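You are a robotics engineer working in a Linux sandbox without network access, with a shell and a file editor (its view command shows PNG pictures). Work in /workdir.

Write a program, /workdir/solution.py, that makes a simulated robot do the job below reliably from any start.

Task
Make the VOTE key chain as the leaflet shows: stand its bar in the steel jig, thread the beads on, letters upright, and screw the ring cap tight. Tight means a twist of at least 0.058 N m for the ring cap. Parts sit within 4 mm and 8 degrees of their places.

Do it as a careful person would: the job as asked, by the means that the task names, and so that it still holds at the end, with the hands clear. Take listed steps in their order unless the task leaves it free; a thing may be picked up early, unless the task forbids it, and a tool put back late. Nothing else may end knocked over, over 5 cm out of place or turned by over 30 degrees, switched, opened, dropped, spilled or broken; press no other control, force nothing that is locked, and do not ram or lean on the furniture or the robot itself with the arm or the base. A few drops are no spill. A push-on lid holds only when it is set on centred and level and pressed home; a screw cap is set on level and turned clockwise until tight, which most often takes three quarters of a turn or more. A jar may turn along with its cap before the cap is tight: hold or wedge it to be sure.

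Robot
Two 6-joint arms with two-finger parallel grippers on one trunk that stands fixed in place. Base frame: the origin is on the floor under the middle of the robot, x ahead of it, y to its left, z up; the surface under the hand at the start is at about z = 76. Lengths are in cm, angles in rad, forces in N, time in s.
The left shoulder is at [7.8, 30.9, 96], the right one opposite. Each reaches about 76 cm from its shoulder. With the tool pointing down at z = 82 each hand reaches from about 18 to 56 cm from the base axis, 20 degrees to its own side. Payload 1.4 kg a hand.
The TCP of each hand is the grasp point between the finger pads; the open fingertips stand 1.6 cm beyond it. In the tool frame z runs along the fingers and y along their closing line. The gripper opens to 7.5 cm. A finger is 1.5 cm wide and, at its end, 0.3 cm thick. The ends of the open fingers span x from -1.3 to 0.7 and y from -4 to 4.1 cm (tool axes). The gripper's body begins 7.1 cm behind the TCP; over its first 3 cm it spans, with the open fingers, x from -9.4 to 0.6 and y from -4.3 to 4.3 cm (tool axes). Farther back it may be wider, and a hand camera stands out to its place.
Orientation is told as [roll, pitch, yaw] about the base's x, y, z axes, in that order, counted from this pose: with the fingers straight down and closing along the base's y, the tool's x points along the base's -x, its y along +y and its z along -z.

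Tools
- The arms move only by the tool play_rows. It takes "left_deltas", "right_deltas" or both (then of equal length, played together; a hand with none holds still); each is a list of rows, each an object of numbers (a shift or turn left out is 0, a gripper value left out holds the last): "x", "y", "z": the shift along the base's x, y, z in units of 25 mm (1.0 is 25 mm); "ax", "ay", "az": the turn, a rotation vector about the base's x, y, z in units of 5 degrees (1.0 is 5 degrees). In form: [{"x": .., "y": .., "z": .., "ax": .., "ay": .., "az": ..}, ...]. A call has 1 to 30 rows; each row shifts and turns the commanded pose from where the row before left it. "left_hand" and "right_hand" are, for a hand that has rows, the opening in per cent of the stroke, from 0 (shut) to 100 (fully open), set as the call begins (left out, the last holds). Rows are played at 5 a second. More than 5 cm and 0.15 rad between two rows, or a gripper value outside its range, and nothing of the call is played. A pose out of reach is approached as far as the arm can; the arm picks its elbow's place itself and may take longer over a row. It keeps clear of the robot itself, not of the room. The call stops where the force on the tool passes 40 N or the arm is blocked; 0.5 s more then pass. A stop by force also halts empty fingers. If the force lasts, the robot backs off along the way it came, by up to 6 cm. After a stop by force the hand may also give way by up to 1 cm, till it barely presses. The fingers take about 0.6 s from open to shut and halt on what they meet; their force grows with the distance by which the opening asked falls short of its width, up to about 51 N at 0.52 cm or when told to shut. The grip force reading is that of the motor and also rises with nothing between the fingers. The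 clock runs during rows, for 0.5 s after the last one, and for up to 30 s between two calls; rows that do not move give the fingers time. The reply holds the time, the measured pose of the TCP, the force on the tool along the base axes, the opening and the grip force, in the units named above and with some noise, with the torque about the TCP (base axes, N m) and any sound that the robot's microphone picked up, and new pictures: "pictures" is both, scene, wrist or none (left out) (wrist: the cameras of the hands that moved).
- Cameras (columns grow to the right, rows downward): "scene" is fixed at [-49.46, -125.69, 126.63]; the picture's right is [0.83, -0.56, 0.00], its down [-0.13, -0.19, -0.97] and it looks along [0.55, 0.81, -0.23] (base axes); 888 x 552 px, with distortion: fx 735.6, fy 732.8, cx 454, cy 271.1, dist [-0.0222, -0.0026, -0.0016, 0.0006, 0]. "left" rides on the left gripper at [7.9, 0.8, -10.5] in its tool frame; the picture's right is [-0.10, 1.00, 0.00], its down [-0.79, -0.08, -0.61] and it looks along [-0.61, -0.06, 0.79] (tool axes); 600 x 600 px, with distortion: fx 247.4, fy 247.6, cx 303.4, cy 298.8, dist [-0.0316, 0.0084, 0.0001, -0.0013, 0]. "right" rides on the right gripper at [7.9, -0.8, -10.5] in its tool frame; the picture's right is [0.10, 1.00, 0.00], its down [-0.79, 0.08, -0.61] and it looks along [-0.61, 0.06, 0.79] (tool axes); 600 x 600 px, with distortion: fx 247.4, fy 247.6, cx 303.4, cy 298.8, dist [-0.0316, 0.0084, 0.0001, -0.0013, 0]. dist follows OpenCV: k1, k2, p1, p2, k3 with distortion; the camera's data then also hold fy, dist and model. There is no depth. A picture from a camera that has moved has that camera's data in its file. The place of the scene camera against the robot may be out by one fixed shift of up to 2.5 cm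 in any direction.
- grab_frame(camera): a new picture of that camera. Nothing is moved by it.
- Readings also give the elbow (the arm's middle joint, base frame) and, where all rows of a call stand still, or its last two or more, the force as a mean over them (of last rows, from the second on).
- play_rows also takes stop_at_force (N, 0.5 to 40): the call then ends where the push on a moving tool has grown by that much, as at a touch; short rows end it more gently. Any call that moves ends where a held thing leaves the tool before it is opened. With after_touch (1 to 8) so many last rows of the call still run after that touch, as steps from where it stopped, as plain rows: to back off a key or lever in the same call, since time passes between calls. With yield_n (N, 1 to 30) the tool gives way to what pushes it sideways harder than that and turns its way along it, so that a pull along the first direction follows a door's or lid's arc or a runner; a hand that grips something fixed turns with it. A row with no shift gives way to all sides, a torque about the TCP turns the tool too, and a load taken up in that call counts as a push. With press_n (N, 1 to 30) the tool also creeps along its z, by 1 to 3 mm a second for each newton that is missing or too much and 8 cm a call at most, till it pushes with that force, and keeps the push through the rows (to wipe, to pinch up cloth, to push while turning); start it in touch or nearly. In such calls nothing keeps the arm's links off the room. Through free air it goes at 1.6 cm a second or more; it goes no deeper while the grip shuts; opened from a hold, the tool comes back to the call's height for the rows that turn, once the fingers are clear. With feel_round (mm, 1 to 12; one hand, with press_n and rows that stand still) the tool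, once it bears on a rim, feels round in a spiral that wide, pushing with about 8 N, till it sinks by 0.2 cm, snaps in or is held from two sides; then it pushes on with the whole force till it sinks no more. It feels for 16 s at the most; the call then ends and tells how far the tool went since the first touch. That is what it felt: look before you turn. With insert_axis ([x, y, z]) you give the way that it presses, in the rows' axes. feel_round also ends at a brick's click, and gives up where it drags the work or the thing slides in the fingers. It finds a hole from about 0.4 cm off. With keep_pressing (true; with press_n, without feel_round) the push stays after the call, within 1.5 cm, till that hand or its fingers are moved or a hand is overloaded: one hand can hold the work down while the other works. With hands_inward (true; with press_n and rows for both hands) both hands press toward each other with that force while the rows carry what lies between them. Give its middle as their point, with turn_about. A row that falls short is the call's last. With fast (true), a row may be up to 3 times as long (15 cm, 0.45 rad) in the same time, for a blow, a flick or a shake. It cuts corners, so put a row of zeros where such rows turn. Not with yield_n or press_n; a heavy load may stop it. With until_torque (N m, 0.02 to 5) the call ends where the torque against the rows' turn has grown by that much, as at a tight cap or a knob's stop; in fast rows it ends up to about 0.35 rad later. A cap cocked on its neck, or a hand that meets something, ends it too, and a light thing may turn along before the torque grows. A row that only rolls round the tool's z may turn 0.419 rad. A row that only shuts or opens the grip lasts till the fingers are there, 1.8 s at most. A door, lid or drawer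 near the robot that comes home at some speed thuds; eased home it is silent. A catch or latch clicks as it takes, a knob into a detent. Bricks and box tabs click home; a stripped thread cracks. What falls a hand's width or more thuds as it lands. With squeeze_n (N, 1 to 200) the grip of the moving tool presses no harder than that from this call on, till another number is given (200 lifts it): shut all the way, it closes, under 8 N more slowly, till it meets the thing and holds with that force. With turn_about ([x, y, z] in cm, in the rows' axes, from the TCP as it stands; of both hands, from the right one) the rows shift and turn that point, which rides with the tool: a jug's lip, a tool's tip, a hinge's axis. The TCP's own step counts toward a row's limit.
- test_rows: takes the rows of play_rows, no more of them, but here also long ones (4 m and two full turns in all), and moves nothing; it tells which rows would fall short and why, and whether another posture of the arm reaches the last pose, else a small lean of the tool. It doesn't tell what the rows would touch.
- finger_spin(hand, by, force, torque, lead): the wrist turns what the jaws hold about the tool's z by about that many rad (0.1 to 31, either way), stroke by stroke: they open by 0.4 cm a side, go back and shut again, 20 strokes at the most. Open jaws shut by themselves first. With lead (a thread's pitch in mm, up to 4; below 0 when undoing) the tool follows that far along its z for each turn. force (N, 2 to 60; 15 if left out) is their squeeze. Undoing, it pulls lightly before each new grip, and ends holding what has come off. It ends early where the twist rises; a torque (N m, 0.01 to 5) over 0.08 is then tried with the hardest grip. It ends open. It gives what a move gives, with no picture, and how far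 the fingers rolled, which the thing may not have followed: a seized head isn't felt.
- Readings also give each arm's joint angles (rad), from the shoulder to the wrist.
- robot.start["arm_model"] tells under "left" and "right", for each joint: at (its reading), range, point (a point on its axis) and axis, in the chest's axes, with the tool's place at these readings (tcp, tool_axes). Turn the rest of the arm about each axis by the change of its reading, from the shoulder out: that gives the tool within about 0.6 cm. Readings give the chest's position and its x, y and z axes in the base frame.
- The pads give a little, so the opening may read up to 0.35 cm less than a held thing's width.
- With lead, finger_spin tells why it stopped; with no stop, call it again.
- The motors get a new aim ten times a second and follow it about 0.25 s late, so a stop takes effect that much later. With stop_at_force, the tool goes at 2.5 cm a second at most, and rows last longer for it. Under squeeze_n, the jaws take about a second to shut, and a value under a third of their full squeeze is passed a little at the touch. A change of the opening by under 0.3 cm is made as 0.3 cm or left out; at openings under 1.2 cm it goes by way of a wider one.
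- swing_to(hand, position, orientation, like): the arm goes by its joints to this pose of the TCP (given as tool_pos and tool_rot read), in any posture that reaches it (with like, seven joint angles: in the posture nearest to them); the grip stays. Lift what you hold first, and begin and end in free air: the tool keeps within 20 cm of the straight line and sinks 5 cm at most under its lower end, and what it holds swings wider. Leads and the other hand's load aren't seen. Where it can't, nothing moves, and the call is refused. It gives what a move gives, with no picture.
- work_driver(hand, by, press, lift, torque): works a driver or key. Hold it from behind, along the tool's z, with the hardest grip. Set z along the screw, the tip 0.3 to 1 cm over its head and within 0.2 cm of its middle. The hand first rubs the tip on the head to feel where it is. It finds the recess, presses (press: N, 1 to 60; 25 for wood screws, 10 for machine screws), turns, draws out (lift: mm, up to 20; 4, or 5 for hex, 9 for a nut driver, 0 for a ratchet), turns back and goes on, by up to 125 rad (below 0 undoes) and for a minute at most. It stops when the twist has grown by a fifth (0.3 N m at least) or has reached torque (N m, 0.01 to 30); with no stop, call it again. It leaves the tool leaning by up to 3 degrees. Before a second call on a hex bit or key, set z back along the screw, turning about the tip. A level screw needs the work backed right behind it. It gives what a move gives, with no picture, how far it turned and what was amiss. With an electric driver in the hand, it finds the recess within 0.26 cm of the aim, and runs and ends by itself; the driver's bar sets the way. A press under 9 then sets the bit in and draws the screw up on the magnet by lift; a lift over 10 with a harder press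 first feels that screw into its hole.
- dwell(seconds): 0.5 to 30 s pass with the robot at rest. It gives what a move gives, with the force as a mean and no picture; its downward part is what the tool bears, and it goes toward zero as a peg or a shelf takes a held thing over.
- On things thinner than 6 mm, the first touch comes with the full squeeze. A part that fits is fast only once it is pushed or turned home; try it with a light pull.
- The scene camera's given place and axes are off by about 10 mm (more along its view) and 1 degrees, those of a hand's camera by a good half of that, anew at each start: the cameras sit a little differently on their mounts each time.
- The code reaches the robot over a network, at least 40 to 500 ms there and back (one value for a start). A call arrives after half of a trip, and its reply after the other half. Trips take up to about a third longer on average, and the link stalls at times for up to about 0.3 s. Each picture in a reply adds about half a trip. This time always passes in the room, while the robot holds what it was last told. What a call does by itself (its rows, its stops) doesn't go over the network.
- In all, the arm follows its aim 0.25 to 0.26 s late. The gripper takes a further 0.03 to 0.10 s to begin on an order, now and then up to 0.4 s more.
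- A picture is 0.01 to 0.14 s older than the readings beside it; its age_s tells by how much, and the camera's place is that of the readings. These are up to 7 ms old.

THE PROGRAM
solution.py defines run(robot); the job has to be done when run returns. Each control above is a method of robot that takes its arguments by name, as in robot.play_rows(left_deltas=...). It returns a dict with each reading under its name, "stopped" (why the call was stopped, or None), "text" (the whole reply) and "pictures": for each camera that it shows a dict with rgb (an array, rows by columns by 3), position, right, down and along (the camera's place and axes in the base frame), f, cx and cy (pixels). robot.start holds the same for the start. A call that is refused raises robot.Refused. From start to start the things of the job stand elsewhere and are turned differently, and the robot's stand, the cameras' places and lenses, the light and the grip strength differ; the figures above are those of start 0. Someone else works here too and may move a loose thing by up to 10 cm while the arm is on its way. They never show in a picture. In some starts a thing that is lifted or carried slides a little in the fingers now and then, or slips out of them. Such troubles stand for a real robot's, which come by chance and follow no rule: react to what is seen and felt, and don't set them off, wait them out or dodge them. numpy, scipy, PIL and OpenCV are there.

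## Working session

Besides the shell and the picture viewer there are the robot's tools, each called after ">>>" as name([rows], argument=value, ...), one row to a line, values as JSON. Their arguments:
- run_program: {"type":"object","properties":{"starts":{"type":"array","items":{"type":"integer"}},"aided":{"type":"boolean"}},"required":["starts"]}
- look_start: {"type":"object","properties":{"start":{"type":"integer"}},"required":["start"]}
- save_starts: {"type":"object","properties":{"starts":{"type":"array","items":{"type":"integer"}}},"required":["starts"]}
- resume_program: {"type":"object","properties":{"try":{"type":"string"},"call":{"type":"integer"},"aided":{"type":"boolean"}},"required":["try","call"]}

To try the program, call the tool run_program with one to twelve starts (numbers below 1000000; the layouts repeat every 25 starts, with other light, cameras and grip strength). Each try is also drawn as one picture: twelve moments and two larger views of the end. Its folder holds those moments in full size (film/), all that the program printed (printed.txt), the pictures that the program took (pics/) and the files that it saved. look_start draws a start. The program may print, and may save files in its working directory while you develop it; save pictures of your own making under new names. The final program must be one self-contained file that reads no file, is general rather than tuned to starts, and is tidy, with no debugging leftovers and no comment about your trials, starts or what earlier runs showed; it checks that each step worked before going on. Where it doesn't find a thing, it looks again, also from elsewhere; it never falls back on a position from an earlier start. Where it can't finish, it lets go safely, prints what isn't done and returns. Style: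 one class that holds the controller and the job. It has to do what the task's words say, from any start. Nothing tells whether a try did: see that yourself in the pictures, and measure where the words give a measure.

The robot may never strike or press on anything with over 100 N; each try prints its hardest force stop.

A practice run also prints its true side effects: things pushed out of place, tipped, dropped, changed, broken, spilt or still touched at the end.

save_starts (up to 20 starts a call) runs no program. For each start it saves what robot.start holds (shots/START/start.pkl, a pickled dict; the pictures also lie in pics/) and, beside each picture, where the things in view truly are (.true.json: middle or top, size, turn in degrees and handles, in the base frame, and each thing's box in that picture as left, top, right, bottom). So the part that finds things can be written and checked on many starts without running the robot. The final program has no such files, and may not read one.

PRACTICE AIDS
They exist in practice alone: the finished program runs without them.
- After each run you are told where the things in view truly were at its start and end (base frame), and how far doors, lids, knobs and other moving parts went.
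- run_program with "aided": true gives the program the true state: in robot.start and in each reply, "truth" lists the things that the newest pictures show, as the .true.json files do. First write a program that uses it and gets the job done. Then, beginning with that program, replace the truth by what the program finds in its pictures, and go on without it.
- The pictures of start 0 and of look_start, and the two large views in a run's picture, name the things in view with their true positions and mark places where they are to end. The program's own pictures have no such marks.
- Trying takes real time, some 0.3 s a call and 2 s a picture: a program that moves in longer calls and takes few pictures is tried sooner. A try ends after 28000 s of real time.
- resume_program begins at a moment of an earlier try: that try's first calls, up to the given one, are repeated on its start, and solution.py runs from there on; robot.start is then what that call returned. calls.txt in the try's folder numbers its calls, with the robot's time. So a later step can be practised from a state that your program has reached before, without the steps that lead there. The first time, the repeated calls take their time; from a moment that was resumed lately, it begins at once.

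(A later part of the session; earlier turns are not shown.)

```bash
cd /workdir; cat dev/p2b.py dev/p3.py
```

```text
# ---------------------------------------------------------------- finding things on the bench

CUBE_SIDES = np.array([np.eye(3), rx(np.pi)] + [rz(k * np.pi / 2) @ rx(np.pi / 2) for k in range(4)])


def blobs(mask, places):
    """The places (x, y) of each patch of a mask, the largest first."""
    labels, count = ndimage.label(mask)
    return sorted((places[labels == k + 1][:, :2] for k in range(count)), key=len, reverse=True)


def rectangle(points):
    """The middle, length, breadth and heading of the smallest rectangle round points."""
    middle, (a, b), angle = cv2.minAreaRect(np.float32(points))
    return np.array(middle), max(a, b), min(a, b), rad(angle) + (np.pi / 2 if b > a else 0.0)


def opened(mask, size):
    return cv2.morphologyEx(np.uint8(mask), cv2.MORPH_OPEN, np.ones((size, size), np.uint8))


def find_board(views):
    """The pose of the wooden board, or None."""
    top = TABLE + BOARD[2]
    image, places = plan_view(views, *BENCH, top, 0.2)
    wood = (image[..., 0] - image[..., 2]) / (image.sum(-1) + 0.1) > 0.1
    for patch in blobs(opened(wood, 9), places):
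        middle, length, breadth, yaw = rectangle(patch)
        if abs(length - BOARD[0]) < 3 and abs(breadth - BOARD[1]) < 2.5:
            T = pose(rz(yaw), [*middle, top])
            T = fit(board_model, views_of(views, T[:3, 3], 10, 4.0), T, blurs=(0.8, 0.5, 0.3, 0.15, 0.1))[0]
            ends = [T, T @ pose(rz(np.pi))]
            blocks = [fit(block_model, views_of(views, apply(end, BLOCK_AT), 6), end, (0, 0, 0, 0.1, 0.1, 0.1))[1]
                      for end in ends]
            return ends[int(np.argmax(blocks))]
    return None


def find_table(views):
    """A frame on the table's front edge with x away from the robot, and rows (x, y, how far it is bare all round)."""
    image, places = plan_view(views, *BENCH, TABLE, 0.25)
    light, tint = image.mean(-1), (image[..., 0] - image[..., 2]) / (image.sum(-1) + 0.1)
    labels, _ = ndimage.label(opened((light > 0.6) & (np.abs(tint) < 0.06), 5))
    bare = (labels > 0) & (np.bincount(labels.ravel())[labels] > 2400)
    front = places[bare.argmax(0), np.arange(bare.shape[1])][bare.any(0)]
    slope, start = stats.siegelslopes(front[:, 0], front[:, 1])
    room = 0.25 * ndimage.distance_transform_edt(np.pad(bare, 1))[1:-1, 1:-1]
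    return pose(rz(-np.arctan(slope)), [start, 0.0, TABLE]), np.c_[places[::4, ::4, :2].reshape(-1, 2), room[::4, ::4].ravel()]


def triangulate(views, pairs):
    """The places of matched features that were seen from clearly different directions."""
    places = []
    for i, j, rays_i, rays_j in pairs:
        A, B = views[i].T, views[j].T
        a, b, base = rays_i @ A[:3, :3].T, rays_j @ B[:3, :3].T, B[:3, 3] - A[:3, 3]
        cosine = (a * b).sum(1)
        along = (a @ base - cosine * (b @ base)) / (1 - cosine ** 2 + 1e-9)
        good = (np.abs(epipolar(A, B, rays_i, rays_j)[0]) < 0.8) & (cosine < np.cos(rad(10))) & (along > 3)
        places.append((A[:3, 3] + a * along[:, None])[good])
    return np.vstack(places)


def find_plane(points, normal, within, width):
    """The unit normal, near the given one, and the points of the plane that holds most of the points."""
    random, best = np.random.default_rng(0), points[:0]
    for a, b, c in points[random.integers(len(points), size=(600, 3))]:
        tried = unit(np.cross(b - a, c - a))
        if abs(tried @ normal) > np.cos(within):
            best = max(best, points[np.abs((points - a) @ tried) < width], key=len)
    if len(best) < 20:
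        return None, best
    for _ in range(3):
        middle = best.mean(0)
        found = np.linalg.eigh(np.cov(best.T))[1][:, 0]
        best = points[np.abs((points - middle) @ found) < width]
    return found * np.sign(found @ normal), best


def find_leaflet(views, points, board):
    """The pose of the leaflet that stands behind the board, or None."""
    behind = points - board[:3, 3]
    behind = points[(behind[:, 0] > 0) & (behind[:, 0] < 30) & (behind[:, 2] > 1) & (behind[:, 2] < 32)]
    normal, sheet = find_plane(behind, ry(LEAFLET_LEAN)[:, 0], 0.4, 0.25) if len(behind) > 20 else (None, None)
    if normal is None:
        return None
    R = rz(heading(normal)) @ ry(LEAFLET_LEAN)
    foot = sheet.mean(0) - R[:, 2] * (sheet[:, 2].mean() - TABLE) / R[2, 2]
    middle = np.array([0.0, 0.0, 10.0])
    seen = views_of(views, foot + R @ middle, 8, 4.0)
    shifts = np.outer(np.arange(-16, 16, 0.3), R[:, 1])
    T = best_of(leaflet_model, seen, foot + R @ middle, [R], shifts, 0.5, 1, middle, 38.0)[0]
    return fit(leaflet_model, seen, T, SLIDING, blurs=(0.4, 0.2))[0]


def sweep(model, views, tiles, turns, heights, blur, size):
    """Poses on square tiles of the bench where a thing of this size seems to be, the likeliest first."""
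    shifts, found = grid_of(TILE / 2, blur, heights), []
    for centre in tiles:
        patches = close_ups(views_of(views, centre, 6), centre, 0.8 * TILE + size, blur)
        for R in turns if len(patches) > 1 else ():
            scores = agreement(model, patches, pose(R, centre), np.broadcast_to(R, (len(shifts), 3, 3)), centre + shifts)
            found += [(scores[k], pose(R, centre + shifts[k])) for k in np.argsort(-scores)[:150] if scores[k] > 0.1]
    poses = []
    for _, T in sorted(found, key=lambda pair: -pair[0]):
        if all(np.hypot(*(T[:2, 3] - other[:2, 3])) > 1.3 * size for other in poses):
            poses.append(T)
    return poses


def best_fit(model, views, options, **how):
    return max((fit(model, views, T, **how) for T in options), key=lambda found: found[1], default=(None, -1.0))


def find_jig(views, tiles, empty=True):
    model, turns = functools.partial(jig_model, empty=empty), [rz(a) for a in rad(np.arange(0, 180, 15))]
    options = sweep(model, views, tiles, turns, (TABLE + JIG[2] - tiles[0][2],), 0.5, 5.0)[:3]
    fits = [fit(model, views_of(views, T[:3, 3], 7, 2.0), T, SLIDING, blurs=(0.4, 0.2, 0.1, 0.06)) for T in options]
    return max(fits, key=lambda found: found[1], default=(None, -1.0))


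def colour_at(views, centre):
    """The white-balanced colour of a bead's body at centre."""
    colours = []
    for view in views:
        spots = [circle(centre, view.T[:3, 3] - centre, radius, 16)[:, :3] for radius in (0.4, 0.65)]
        colours.append(sample(view.rgb, project(view, np.vstack(spots))) / white_of(view))
    return np.vstack(colours)


def kinds_for(colours):
    """The kinds of part that may show these colours."""
    red, green, blue = (colours / (colours.sum(1, keepdims=True) + 0.05)).T
    if np.mean((red > 0.5) & (green < 0.26)) > 0.25:
        return ["T"]
    if np.mean(blue > 0.43) > 0.25:
        return ["V"]
    if np.mean(colours.max(1) < 0.22) > 0.45:
        return ["bar", "O", "E"]
    return ["E"] if np.mean(blue < 0.16) > 0.4 else ["round", "O", "cap", "E"]


def search(name, views, centre):
    """The pose of a part that lies, stands or leans with its body near centre, and how well it fits."""
    model, kind = model_of(name), kind_of(name)
    near, close = grid_of(0.4, 0.2, (-0.4, 0.0, 0.4)), grid_of(0.1, 0.1, (-0.1, 0.0, 0.1))
    if kind == "cube":
        leans = [np.eye(3)] + [rz(a) @ rx(rad(25)) @ rz(-a) for a in rad(np.arange(0, 360, 60))]
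        turns = [lean @ rz(a) for lean in leans for a in rad(np.arange(0, 90, 15))]
        blanks = [fit(blank_model, views, T, blurs=(0.15,))[0] for T in best_of(blank_model, views, centre, turns, near, 0.2, 3)]
        options = [T for blank in blanks
                   for T in best_of(model, views, blank[:3, 3], blank[:3, :3] @ CUBE_SIDES, close, 0.12, 2)]
        return best_fit(model, views, options)
    if kind == "round":
        turns = [np.eye(3)] + [rz(a) @ rx(rad(tilt)) for tilt, step in ((25, 60), (50, 30), (78, 18))
                               for a in rad(np.arange(0, 360, step))]
        options = best_of(model, views, centre, turns, grid_of(0.5, 0.1), 0.12, 4)
        return best_fit(model, views, options, sway=(0.5, 0.5, 0.5, 0.3, 0.3, 0.07), blurs=(0.12, 0.06))
    if kind == "cap":
        turns = [rz(a) @ rx(rad(tilt)) @ rz(rad(roll)) for a in rad(np.arange(0, 360, 15))
                 for tilt, roll in ((0, 0), (80, 0), (98, 0), (113, 0), (95, -25), (95, 25))]
        options = [T for body in (0.7, RING_HEIGHT)
                   for T in best_of(model, views, centre, turns, near * 1.5, 0.22, 3, body * UP, 5.0)]
        return best_fit(model, views, options)
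    turns = [rz(a) for a in rad(np.arange(0, 90, 15))] + [rz(a) @ rx(np.pi / 2 + 0.04) for a in rad(np.arange(0, 360, 6))]
    model = functools.partial(bar_model, BLOCK[2])
    options = [T for body in (1.0, 1.8) for T in best_of(model, views, centre, turns, near, 0.25, 2, body * UP, 13.0)]
    return best_fit(model, views, options)


def squared_up(name, T):
    """T without its tilt, where the part rests nearly flat on one of its faces."""
    axes = T[:3, :3].T if kind_of(name) == "cube" else T[None, :3, 2]
    axis = axes[np.abs(axes[:, 2]).argmax()]
    axis = axis * np.sign(axis[2])
    within = {"cube": 10, "round": 14}.get(kind_of(name), 5)
    return pose(turn_onto(axis, UP) @ T[:3, :3], T[:3, 3]) if angle_between(axis, UP) < rad(within) else T

# ---------------------------------------------------------------- room for the hand

def finger_section(z):
    """A finger's back edge, front edge and thickness at the tool's z."""
    return [np.interp(-z, -FINGER[:, 0], FINGER[:, k]) for k in (1, 2, 3)]


@functools.cache
def hand_shape(hand):
    """Balls (x, y, z, radius, finger) that cover a hand; finger is -1 or 1 for those that ride on one."""
    balls = []
    for z in np.r_[1.6:-0.5:-0.3, -1.0:-6.3:-0.65]:
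        back, front, thick = finger_section(z)
        gap = 0.3 if z > -0.9 else 0.7
        for x in np.linspace(back, front, int((front - back) / gap) + 2):
            for y in np.linspace(0, thick, int(thick / 0.9) + 2):
                balls += [(x, side * y, z, 0.0, side) for side in (-1, 1)]
    balls += [(x, y, z, 1.0, 0) for x in np.linspace(-8.8, 0.6, 9) for y in np.linspace(-3.8, 3.8, 7)
              for z in (-7.1, -9.4)]
    balls += [(-4.4, 0.0, z, 3.6, 0) for z in (-11.5, -13.5, -15.5)]
    balls += [(x, 0.8 * SIDE[hand], -11.5, 0.9, 0) for x in np.arange(0.0, 7.0)]
    balls += [(8.3, 0.8 * SIDE[hand], -11.0, 2.4, 0)]
    return np.array(balls)


def hand_balls(hand, T, width):
    """The centres and radii of balls that cover the hand at T and its forearm."""
    shape = hand_shape(hand)
    centres = apply(T, shape[:, :3] + np.outer(shape[:, 4], [0.0, width / 2, 0.0]))
    q = joints_for(T, hand)
    if q is None:
        return centres, shape[:, 3]
    chain = arm_chain(q, hand)[0]
    arm = np.vstack([np.linspace(chain[1], chain[2], 7), np.linspace(chain[2], chain[3], 3)])
    return np.vstack([centres, arm]), np.r_[shape[:, 3], [4.0] * 7, [4.8] * 3]


def box(T, centre, size):
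    return T @ pose(p=centre), np.array(size, float) / 2


def clearance(centres, radii, boxes):
    """The least gap between balls and boxes."""
    least = np.inf
    for T, half in boxes:
        over = np.abs((centres - T[:3, 3]) @ T[:3, :3]) - half
        worst = over.max(1)
        near = worst - radii < least
        if near.any():
            gaps = norm(np.maximum(over[near], 0), axis=1) + (np.minimum(worst, 0) - radii)[near]
            least = min(least, gaps.min())
    return least


def hand_mask(lens, eye, width, size):
    """1 where a camera, at eye in a gripper's tool frame, sees past that gripper."""
    camera, mask = Record(lens=lens, T=eye), np.ones(size, np.uint8)
    solids = [list(itertools.product((-9.4, 1.3), (-4.9, 4.9), (-6.2, -11.0))),
              list(itertools.product((-7.0, -1.5), (-3.2, 3.2), (-9.0, -15.0)))]
    for side in (-1, 1):
        sections = [list(itertools.product((back, front), (side * width / 2, side * (width / 2 + thick)), (z,)))
                    for z, back, front, thick in np.vstack([FINGER, [-7.6, *FINGER[-1, 1:]]])]
        solids += [a + b for a, b in zip(sections, sections[1:])]
    for corners in solids:
        if apply(inv(eye), corners)[:, 2].min() > 0.5:
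            cv2.fillConvexPoly(mask, cv2.convexHull(np.int32(np.round(project(camera, corners)))), 0)
    return cv2.erode(mask, np.ones((3, 3), np.uint8))


# ---------------------------------------------------------------- ways to hold and to rest the parts

PITCHES, YAWS = rad(np.arange(-180, 180, 7.5)), rad(np.arange(0, 360, 15))


def grasp(key, R, point, inside, width, spare=1.2, cost=0.0):
    """A hold with the tool's axes R and the part's point at inside in the tool frame.

    Holds that the part's symmetry makes alike have the same key.
    """
    return Record(key=key, T=pose(R, point - R @ inside), point=np.array(point, float), width=width,
                  opening=width + spare, cost=cost)


def clears_ring(option):
    """Whether fingers that hold the cap like this keep off its ring."""
    x, y, z = apply(inv(option.T), circle(RING_HEIGHT * UP, (0, 1, 0), RING, 40)[:, :3]).T
    back, front, _ = finger_section(z)
    return np.max([back - x, x - front, z - FINGER[0, 0], option.width / 2 - np.abs(y)], axis=0).min() > WIRE + 0.08


@functools.cache
def grasps_for(kind):
    found, centre = [], np.zeros(3)
    for k, pitch in enumerate(PITCHES):
        if kind == "cube":
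            for depth, spare, cost in ((1.15, 1.2, 0.0), (1.15, 0.6, 0.5), (1.55, 0.8, 0.8), (1.85, 0.6, 1.5)):
                how = (centre, (0.1, 0.0, depth), 2 * CUBE, spare, cost)
                found += [grasp(("letters", k), aim(yaw, pitch), *how) for yaw in YAWS[::6]]
                found += [grasp(("holes", s, k % 12), rx(s * np.pi / 2) @ aim(0.0, pitch), *how) for s in (-1, 1)]
        elif kind == "round":
            for spare, cost in ((1.2, 0.0), (0.6, 0.5)):
                found += [grasp(("waist", k), aim(yaw, pitch), centre, (0.15, 0.0, 1.15), 2 * BALL, spare, cost)
                          for yaw in YAWS]
        elif kind == "bar":
            found += [grasp(("shaft", k, j % 6), aim(yaw, pitch), 7.0 * UP, (0.0, 0.0, 0.5), 2 * SHAFT, 1.6)
                      for j, yaw in enumerate(YAWS)]
        else:
            for depth, cost in ((1.0, 0.0), (1.3, 0.7)):
                found += [grasp(("ring", k), aim(yaw, pitch), RING_HEIGHT * UP, (0.1, 0.0, depth), 2 * (RING + WIRE), 1.0, cost)
                          for yaw in YAWS[6::12]]
            for spare, cost in ((1.2, 0.0), (0.7, 0.5)):
                barrel = [grasp(("barrel", k, j % 12), aim(yaw, pitch), 0.6 * UP, (0.1, 0.0, 1.2), 2 * BARREL, spare, cost)
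                          for j, yaw in enumerate(YAWS) if rad(50) < abs(pitch) < rad(130)]
                found += filter(clears_ring, barrel)
            if abs(pitch) < rad(31):
                found += [grasp(("flat", k), aim(yaw, pitch), RING_HEIGHT * UP, (0.0, 0.0, 0.8), 2 * WIRE, 1.6)
                          for yaw in YAWS[::12]]
    return found


def rests_for(kind):
    """The poses in which a part may be put down, over the origin."""
    if kind == "cube":
        return [pose(rz(yaw) @ side, CUBE * UP) for side in CUBE_SIDES for yaw in YAWS[:6]]
    if kind == "round":
        return [pose(side, BALL_HALF * UP) for side in CUBE_SIDES[:2]]
    if kind == "bar":
        return [pose(rz(yaw)) @ pose(rx(np.pi / 2), (0.0, 5.0, FOOT[0] / 2)) for yaw in YAWS]
    lying = [pose(rz(yaw)) @ pose(rx(rad(97)), (0.0, 2.0, 0.78)) for yaw in YAWS]
    return lying + [pose(rz(yaw)) for yaw in YAWS[:12]]
```

```bash
cd /workdir; cat dev/p4.py dev/p5.py
```

```text
# ---------------------------------------------------------------- the controller and the job

class KeyChainJob:
    def __init__(self, robot):
        self.robot = robot
        self.reply = robot.start
        self.mount = {hand: inv(reading_pose(robot.start, hand)) @ camera_pose(robot.start["pictures"][hand])
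                      for hand in HANDS}
        self.lens = {hand: lens_of(robot.start["pictures"][hand]) for hand in HANDS}
        self.size = robot.start["pictures"]["right"]["rgb"].shape[:2]
        self.errors = {hand: np.zeros(len(ARM_ERROR)) for hand in HANDS}
        self.level = np.eye(4)
        self.command = {hand: reading_pose(robot.start, hand) for hand in HANDS}
        self.lead = {hand: np.zeros(3) for hand in HANDS}
        self.calibrated = False
        self.high, self.views, self.pairs = [], [], []
        self.board = self.edge = self.leaflet = self.bare = None
        self.parts = {}
        self.load = dict.fromkeys(HANDS)
        self.mounted = []

    # ------------------------------------------------------------ where the hands are

    def eye(self, hand):
        return nudged(self.mount[hand], self.errors[hand][6:])

    def joints(self, hand):
        return joints_for(reading_pose(self.reply, hand), hand)

    def tool_at(self, hand, q):
        """The true pose of the fingers where the joints read q."""
        return self.level @ arm_chain(q + joint_error(q, hand, self.errors[hand]), hand)[1]

    def tool(self, hand):
        return self.tool_at(hand, self.joints(hand))

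    def joints_to_read(self, hand, T):
        """What the joints read with the fingers truly at T, or None out of reach."""
        q = joints_for(inv(self.level) @ T, hand)
        return None if q is None else q - joint_error(q, hand, self.errors[hand])

    def slack(self, hand, T):
        """How far the nearest joint is from its end with the fingers at T; negative out of reach."""
        q = self.joints_to_read(hand, T)
        return -1.0 if q is None else min((q - JOINT_LOW).min(), (JOINT_HIGH - q).min())

    def width(self, hand):
        return self.reply[hand + "_width"]

    # ------------------------------------------------------------ moving

    def play(self, paths, widths=None, **options):
        """Commands a list of poses, as they are read, for each hand; tells why it stopped, if it did."""
        count = max(map(len, paths.values()))
        rows = {}
        for hand, path in paths.items():
            poses = [self.command[hand]] + path + path[-1:] * (count - len(path))
            steps = [between(a, b) / np.repeat([rad(5), 2.5], 3) for a, b in zip(poses, poses[1:])]
            rows[hand] = [dict(zip(("ax", "ay", "az", "x", "y", "z"), map(float, step))) for step in steps]
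            self.command[hand] = path[-1]
        for hand, width in (widths or {}).items():
            options[hand + "_hand"] = float(np.clip(100 * width / STROKE, 0, 100))
        for first in range(0, count, 30):
            deltas = {hand + "_deltas": rows[hand][first:first + 30] for hand in rows}
            self.reply = self.robot.play_rows(**deltas, **options)
            if self.reply["stopped"]:
                break
        for hand in paths:
            reading = reading_pose(self.reply, hand)
            if self.reply["stopped"] or norm(between(reading, self.command[hand])[3:]) > 2.0:
                self.command[hand], self.lead[hand] = reading, np.zeros(3)
        return self.reply["stopped"]

    def move(self, paths, widths=None, **options):
        """Plays paths along which nothing should be met."""
        if why := self.play(paths, widths, **options):
            raise RuntimeError("a move was cut short: %s" % why)

    def joint_path(self, hand, stops, step=3.5):
        """Poses, as they are read, along straight lines in the joints from here through these true poses."""
        path, q = [], joints_for(self.command[hand], hand)
        q = self.joints(hand) if q is None else q
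        for T in stops:
            goal = self.joints_to_read(hand, T)
            fine = [arm_chain(a, hand)[1] for a in np.linspace(q, goal, 7)]
            longest = max(max(norm(d[3:]) / step, norm(d[:3]) / 0.135) for d in map(between, fine, fine[1:]))
            path += [arm_chain(a, hand)[1] for a in np.linspace(q, goal, int(6 * longest) + 2)[1:]]
            q = goal
        self.lead[hand] = np.zeros(3)
        return path + path[-1:]

    def line_path(self, hand, stops, step):
        """Poses, as they are read, that take the fingers straight through these true poses."""
        path = [self.command[hand]]
        for T in stops:
            if self.slack(hand, T) < -0.01:
                raise RuntimeError("the way leads out of the arm's reach")
            start = path[-1]
            way = between(start, shifted(arm_chain(self.joints_to_read(hand, T), hand)[1], self.lead[hand]))
            count = int(max(norm(way[3:]) / step, norm(way[:3]) / 0.1)) + 1
            path += [nudged(start, way * k / count) for k in range(1, count + 1)]
        return path[1:]

    def slide(self, hand, *stops, step=0.5, **options):
        self.move({hand: self.line_path(hand, stops, step)}, **options)

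    def lower(self, hand, T, rise=0.5, step=0.4):
        """After a move down, brings the fingers down onto T with the lead that the joints' friction then needs."""
        self.lead[hand] = self.command[hand][:3, 3] - reading_pose(self.reply, hand)[:3, 3]
        self.slide(hand, shifted(T, rise * UP), T, step=step)

    def obstacles(self, without=()):
        """Boxes that cover the bench and what stands on it."""
        boxes = [box(self.edge, (39.7, 0.0, -2.5), (80.0, 300.0, 5.0)), box(self.board, -BOARD[2] / 2 * UP, BOARD),
                 box(self.board, BLOCK_AT + BLOCK[2] / 2 * UP, BLOCK),
                 box(self.leaflet, (4.6, 0.0, 15.5), (10.0, LEAFLET[0] + 1.5, 32.0)),
                 box(self.edge, (apply(inv(self.edge), self.leaflet[:3, 3])[0] + 20.0, 0.0, 15.0), (20.0, 300.0, 30.0))]
        boxes += [box(self.board, peg + 0.2 * UP, (0.35, 0.35, 0.5)) for peg in PEGS]
        for name, T in self.parts.items():
            if name not in without and not self.is_held(name):
                boxes += [box(T, *solid) for solid in SOLIDS[kind_of(name)]]
        return boxes

    def is_held(self, name):
        return any(load is not None and load.name == name for load in self.load.values())

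    def room(self, hand, T, width, boxes, other=None):
        """The least gap that the hand at T leaves to these boxes and to the balls of the other hand."""
        centres, radii = hand_balls(hand, T, width)
        gap = clearance(centres, radii, boxes)
        if other is not None:
            gaps = distance.cdist(centres[::5], other[0][::5]) - radii[::5, None] - other[1][::5]
            ends = distance.cdist(centres[-22:], other[0][-22:]) - radii[-22:, None] - other[1][-22:]
            gap = min(gap, gaps.min() - 2.0, ends.min() - 2.0)
        return gap

    def other_balls(self, hand):
        return hand_balls(OTHER[hand], self.tool(OTHER[hand]), self.width(OTHER[hand]))

    def route(self, hand, goal, width):
        """Poses through which the hand gets to goal with room around it and its load, or None."""
        boxes, other, load, start = self.obstacles(), self.other_balls(hand), self.load[hand], self.tool(hand)

        def gap_at(T):
            gap = self.room(hand, T, width, boxes, other)
            if load is not None:
                gap = min(gap, clearance(apply(T @ load.T, corners_of(load.name)), 0.0, boxes))
            return gap

        def leg_is_free(a, b):
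            qa, qb = self.joints_to_read(hand, a), self.joints_to_read(hand, b)
            for q in np.linspace(qa, qb, int(np.abs((qb - qa) * [55, 55, 45, 25, 20, 12]).sum() / 1.5) + 2)[1:-1]:
                T = self.tool_at(hand, q)
                wanted = min([1.5] + [gap - 0.2 + 0.15 * norm(T[:3, 3] - end[:3, 3]) for end, gap in ends])
                if gap_at(T) < wanted:
                    return False
            return True

        def detours(T):
            lifts = [[0, 0, 4], [-3, 0, 8], [-6, 0, max(96 - T[2, 3], 2)], [-12, 0, 6], [-14, 0, max(98 - T[2, 3], 2)]]
            found = [shifted(T, by) for by in lifts + [-6 * T[:3, 2]]]
            return [[]] + [[via] for via in found if self.slack(hand, via) > 0.02]

        ends = [(start, gap_at(start)), (goal, gap_at(goal))]
        hub = [pose(aim(-0.3 * SIDE[hand], 0.4), [30.0, 20.0 * SIDE[hand], 98.0])]
        ways = [[start] + a + b + c + [goal] for a in detours(start) for b in ([], hub) for c in detours(goal)]
        known = {}
        for way in sorted(ways, key=lambda w: norm(np.diff([T[:3, 3] for T in w], axis=0), axis=1).sum()):
            for a, b in zip(way, way[1:]):
                if (id(a), id(b)) not in known:
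                    known[id(a), id(b)] = leg_is_free(a, b)
                if not known[id(a), id(b)]:
                    break
            else:
                return way[1:]
        return None

    def try_travel(self, hand, goal, width=None):
        """Takes a hand to goal through free air, sending the other hand aside if need be; False with no free way."""
        span = max(self.width(hand), width or 0.0)
        if self.room(hand, goal, span, [], self.other_balls(hand)) < 1.0 or (way := self.route(hand, goal, span)) is None:
            self.park(OTHER[hand])
            way = self.route(hand, goal, span)
        if way is not None:
            self.move({hand: self.joint_path(hand, way)}, None if width is None else {hand: width})
        return way is not None

    def travel(self, hand, goal, width=None):
        if self.slack(hand, goal) < 0 or not self.try_travel(hand, goal, width):
            raise RuntimeError("no free way for the %s hand" % hand)

    def park(self, hand):
        goal = pose(aim(0.0, 0.35), [30.0, 42.0 * SIDE[hand], 97.0])
        if norm(self.tool(hand)[:3, 3] - goal[:3, 3]) > 2:
            way = self.route(hand, goal, self.width(hand))
            if way is not None:
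                self.move({hand: self.joint_path(hand, way)})

    # ------------------------------------------------------------ looking

    def snap(self, hand):
        """A picture from a hand's camera, placed by the arm's readings."""
        picture = self.robot.grab_frame(camera=hand)["pictures"][hand]
        q = joints_for(camera_pose(picture) @ inv(self.mount[hand]), hand)
        view = Record(hand=hand, rgb=picture["rgb"], lens=self.lens[hand], q=q, mount=self.mount[hand],
                      T=self.tool_at(hand, q) @ self.eye(hand))
        view.clear = hand_mask(view.lens, self.eye(hand), self.width(hand), self.size)
        view.clear &= hand_mask(view.lens, inv(self.tool(OTHER[hand])) @ view.T, self.width(OTHER[hand]), self.size)
        return view

    def viewpoint(self, hand, target, eyes, reach=13.0, slope=rad(60), apart=0.7, other=None):
        """A pose from which the hand's camera sees target from about reach and slope, and from apart from eyes."""
        eye, width, here = self.eye(hand), self.width(hand), self.tool(hand)
        mask = cv2.erode(hand_mask(self.lens[hand], eye, width, self.size), np.ones((51, 51), np.uint8))
        boxes, options = self.obstacles() + [box(self.edge, (40.0, 0.0, 2.5), (80.0, 300.0, 5.0))], []
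        for yaw, pitch, below in itertools.product(heading(target - shoulder(hand)) + rad(np.arange(-90, 91, 15)),
                                                   rad([-10, 5, 20, 35, 48, 60]), rad([0, 12, 24, 36])):
            R = aim(yaw, pitch)
            sight = eye[:3, :3] @ [0.0, -np.sin(below), np.cos(below)]
            if sample(mask, project(Record(lens=self.lens[hand], T=eye), eye[:3, 3] + sight)) < 1:
                continue
            sight = R @ sight
            novelty = min([angle_between(sight, target - other_eye) for other_eye in eyes] + [apart])
            for far in (1.0, 1.25, 1.6, 2.1):
                T = pose(R, target - reach * far * sight - R @ eye[:3, 3])
                way = 0.1 * norm(T[:3, :3] - here[:3, :3]) + norm(T[:3, 3] - here[:3, 3]) / 100
                options.append((far + 0.8 * abs(np.arcsin(-sight[2]) - slope) - 2 * novelty + way, T))
        for cost, T in sorted(options, key=lambda option: option[0]):
            if self.slack(hand, T) > 0.06 and self.room(hand, T, width, boxes, other) > 1.5:
                return cost, T
        return np.inf, None

    def inspect(self, target, count, hands=HANDS, **how):
        """New views of a place from different sides."""
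        views = []
        for _ in range(count):
            eyes = [view.T[:3, 3] for view in views]
            options = [(*self.viewpoint(hand, target, eyes, **how), hand) for hand in hands if self.load[hand] is None]
            for _, T, hand in sorted(options, key=lambda option: option[0]):
                if T is not None and self.try_travel(hand, T):
                    views.append(self.snap(hand))
                    break
        return views

    # ------------------------------------------------------------ getting to know the bench

    def take_in(self, views, spreads):
        """Adds views to those of the bench and finds the board; with spreads, it first learns the arms' errors."""
        for view in views:
            view.features = find_features(view)
            self.pairs += [(len(self.views), k, *shared) for k, known in enumerate(self.views)
                           if (shared := match_features(view, known))]
            self.views.append(view)
        if spreads:
            self.shift_views(inv(self.level))
            adjust(self.views, self.pairs, self.errors, spreads)
        board = find_board(self.high)
        if board is None:
            raise RuntimeError("the board is not to be seen")
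        board = fit(board_model, views_of(self.views, board[:3, 3], 16, 4.0), board, blurs=(0.15, 0.1))[0]
        self.board = pose(rz(heading(board[:3, 0])), [*board[:2, 3], TABLE + BOARD[2]])
        if spreads:
            self.level = self.board @ inv(board)
            self.shift_views(self.level)

    def shift_views(self, T):
        for view in self.views:
            view.T = T @ view.T

    def tiles(self, centre=None, radius=np.inf):
        """The middles of square tiles that cover the bench round the board, or their part round centre."""
        board, front = (apply(inv(self.edge), T[:3, 3]) for T in (self.board, self.leaflet))
        xs, ys = np.arange(TILE / 2, front[0] + 9, TILE), board[1] + np.arange(-36, 27, TILE)
        tiles = apply(self.edge, list(itertools.product(xs, ys, [0.8])))
        leaflet = self.obstacles()[3:4]
        return [tile for tile in tiles if clearance(tile[None], 0.0, leaflet) > -1.5
                and (centre is None or np.hypot(*(tile - centre)[:2]) < radius)]

    def scan(self):
        """Pictures of the bench from high up, with both wrists turned many ways."""
        views = []
        for right, left in SCAN:
            goals = {hand: pose(aim(rad(yaw), rad(pitch)), [x, y, z])
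                     for hand, (x, y, z, yaw, pitch) in zip(HANDS, (right, left))}
            if self.leaflet is None:
                self.move({hand: self.joint_path(hand, [goals[hand]]) for hand in HANDS}, dict.fromkeys(HANDS, STROKE))
                views += [self.snap(hand) for hand in HANDS]
            else:
                views += [self.snap(hand) for hand in HANDS if self.try_travel(hand, goals[hand])]
        return views

    def map_bench(self):
        """Finds the table's edge, the leaflet, the jig and the bar, which the hands have to keep clear of."""
        self.edge, self.bare = find_table(self.high)
        leaflet = find_leaflet(self.high, triangulate(self.views, self.pairs), self.board)
        if leaflet is None:
            raise RuntimeError("the leaflet is not to be seen")
        self.leaflet, known = leaflet, self.parts.get("jig")
        near = known is not None and len(self.views) > len(self.high)
        jig, score = find_jig(self.views, self.tiles(known[:3, 3], TILE) if near else self.tiles(), not self.mounted)
        if score < 0.3:
            raise RuntimeError("the jig is not to be seen")
        if known is not None and jig[:3, 0] @ known[:3, 0] < 0:
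            jig = jig @ pose(rz(np.pi))
        self.parts = {name: jig @ inv(known) @ T if name in self.mounted else T
                      for name, T in self.parts.items() if name in self.mounted or self.is_held(name)}
        self.parts["jig"] = jig
        self.identify(["bar"], self.views, [apply(self.board, BLOCK_AT + 1.5 * UP)], 0.3)

    def close_views(self):
        """Pictures of the board and the jig from nearby."""
        jig, views = self.parts["jig"][:3, 3], []
        along = sorted((apply(self.board, (x, y, 0.0)) for x, y in ((-9, -4), (-5, 3), (0, -4), (5, 3), (11, -2))),
                       key=lambda place: place[1])
        for place in along[::-1]:
            views += self.inspect(place, 2, ("left",), reach=15.0, slope=rad(50))
        self.park("left")
        for place in along[2::-1] + [jig]:
            views += self.inspect(place, 2, ("right",), reach=15.0, slope=rad(50))
        return views + self.inspect(jig + 9 * UP, 3, ("right",), reach=15.0, slope=rad(20), apart=1.0)

    def survey(self):
        """Looks the whole bench over; the first time, the same pictures calibrate the arms."""
        self.high, self.views, self.pairs = self.scan(), [], []
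        self.take_in(self.high, () if self.calibrated else (20, 12, 8, 5, 3, 2, 1.5, 1, 0.7, 0.5, 0.5, 0.5))
        self.map_bench()
        self.take_in(self.close_views(), () if self.calibrated else (6, 4, 3, 2, 1.5, 1, 0.7, 0.5, 0.5))
        self.calibrated = True
        self.map_bench()
        names = ["bar"] + BEADS + ["cap"]
        if not self.look_for(names, [self.high, self.views], self.views):
            board, views = apply(inv(self.edge), self.board[:3, 3]), []
            for side in (22, 14, 6, -2, -10, -20, -30):
                views += self.inspect(apply(self.edge, board + (0.0, side, 0.0)), 3, reach=19.0)
            self.look_for(names, [views], views)

    # ------------------------------------------------------------ finding the parts

    def identify(self, names, views, places, least):
        """Enters those of the named parts that the views show at these places; gives the places left in doubt."""
        doubtful = []
        for place in places:
            missing = [name for name in names if name not in self.parts]
            seen = views_of(views, place, 6)
            taken = self.obstacles()[3:5] + self.obstacles()[5 + len(PEGS):]
            if not missing or len(seen) < 2 or clearance(place[None], 0.0, taken) < 0.35:
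                continue
            kinds = kinds_for(colour_at(seen, place))
            wanted = {name.split()[-1]: name for name in missing[::-1]}
            if not any(kind in wanted for kind in kinds):
                continue
            best = (-1.0, None, None)
            for kind in kinds:
                if best[0] < 0.5 and (kind in wanted or kind in LETTERS):
                    T, score = search(kind, seen, place)
                    best = max(best, (score - 0.06 * (kind == "round"), kind, T), key=lambda found: found[0])
            score, kind, T = best
            if kind in wanted and score >= least:
                self.parts[wanted[kind]] = squared_up(kind, T)
            elif score >= 0.27:
                doubtful.append((-score, tuple(place)))
        return [np.array(place) for _, place in sorted(doubtful)]

    def look_for(self, names, sweeps, views):
        """Searches the bench for the named parts, with a closer look at places in doubt; True if all were found."""
        doubtful, tried, tiles = [], np.zeros((1, 3)), self.tiles()
        for batch in sweeps:
            if any(name not in self.parts for name in names):
                places = [T[:3, 3] for T in sweep(lump_model, batch, tiles, [np.eye(3)], (0.0, BOARD[2]), 0.2, 1.0)[:20]]
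                places = [place for place in places if norm(tried - place, axis=1).min() > 0.5]
                tried = np.vstack([tried] + places)
                doubtful += self.identify(names, views, places, 0.42)
        for place in doubtful[:5]:
            if any(name not in self.parts for name in names):
                self.identify(names, self.inspect(place, 3), [place], 0.36)
        return all(name in self.parts for name in names)

    def confirm(self, name, views):
        """Corrects a resting part's pose by these views, which have to show it about there."""
        known, kind = self.parts[name], kind_of(name)
        model = functools.partial(bar_model, BLOCK[2]) if kind == "bar" else model_of(name)
        turns = {"round": (0.1, 0.1, 0.0), "cube": (0.06, 0.06, 0.06), "cap": (0.05, 0.05, 0.08), "bar": (0.02, 0.02, 0.06)}
        T, score = fit(model, views, known, turns[kind] + (0.13, 0.13, 0.13), known[:3, :3], trust=0.03)
        if score < 0.33 or norm(T[:3, 3] - known[:3, 3]) > 0.6:
            raise RuntimeError("the %s is no longer where it was" % name)
        self.parts[name] = squared_up(name, T)
```

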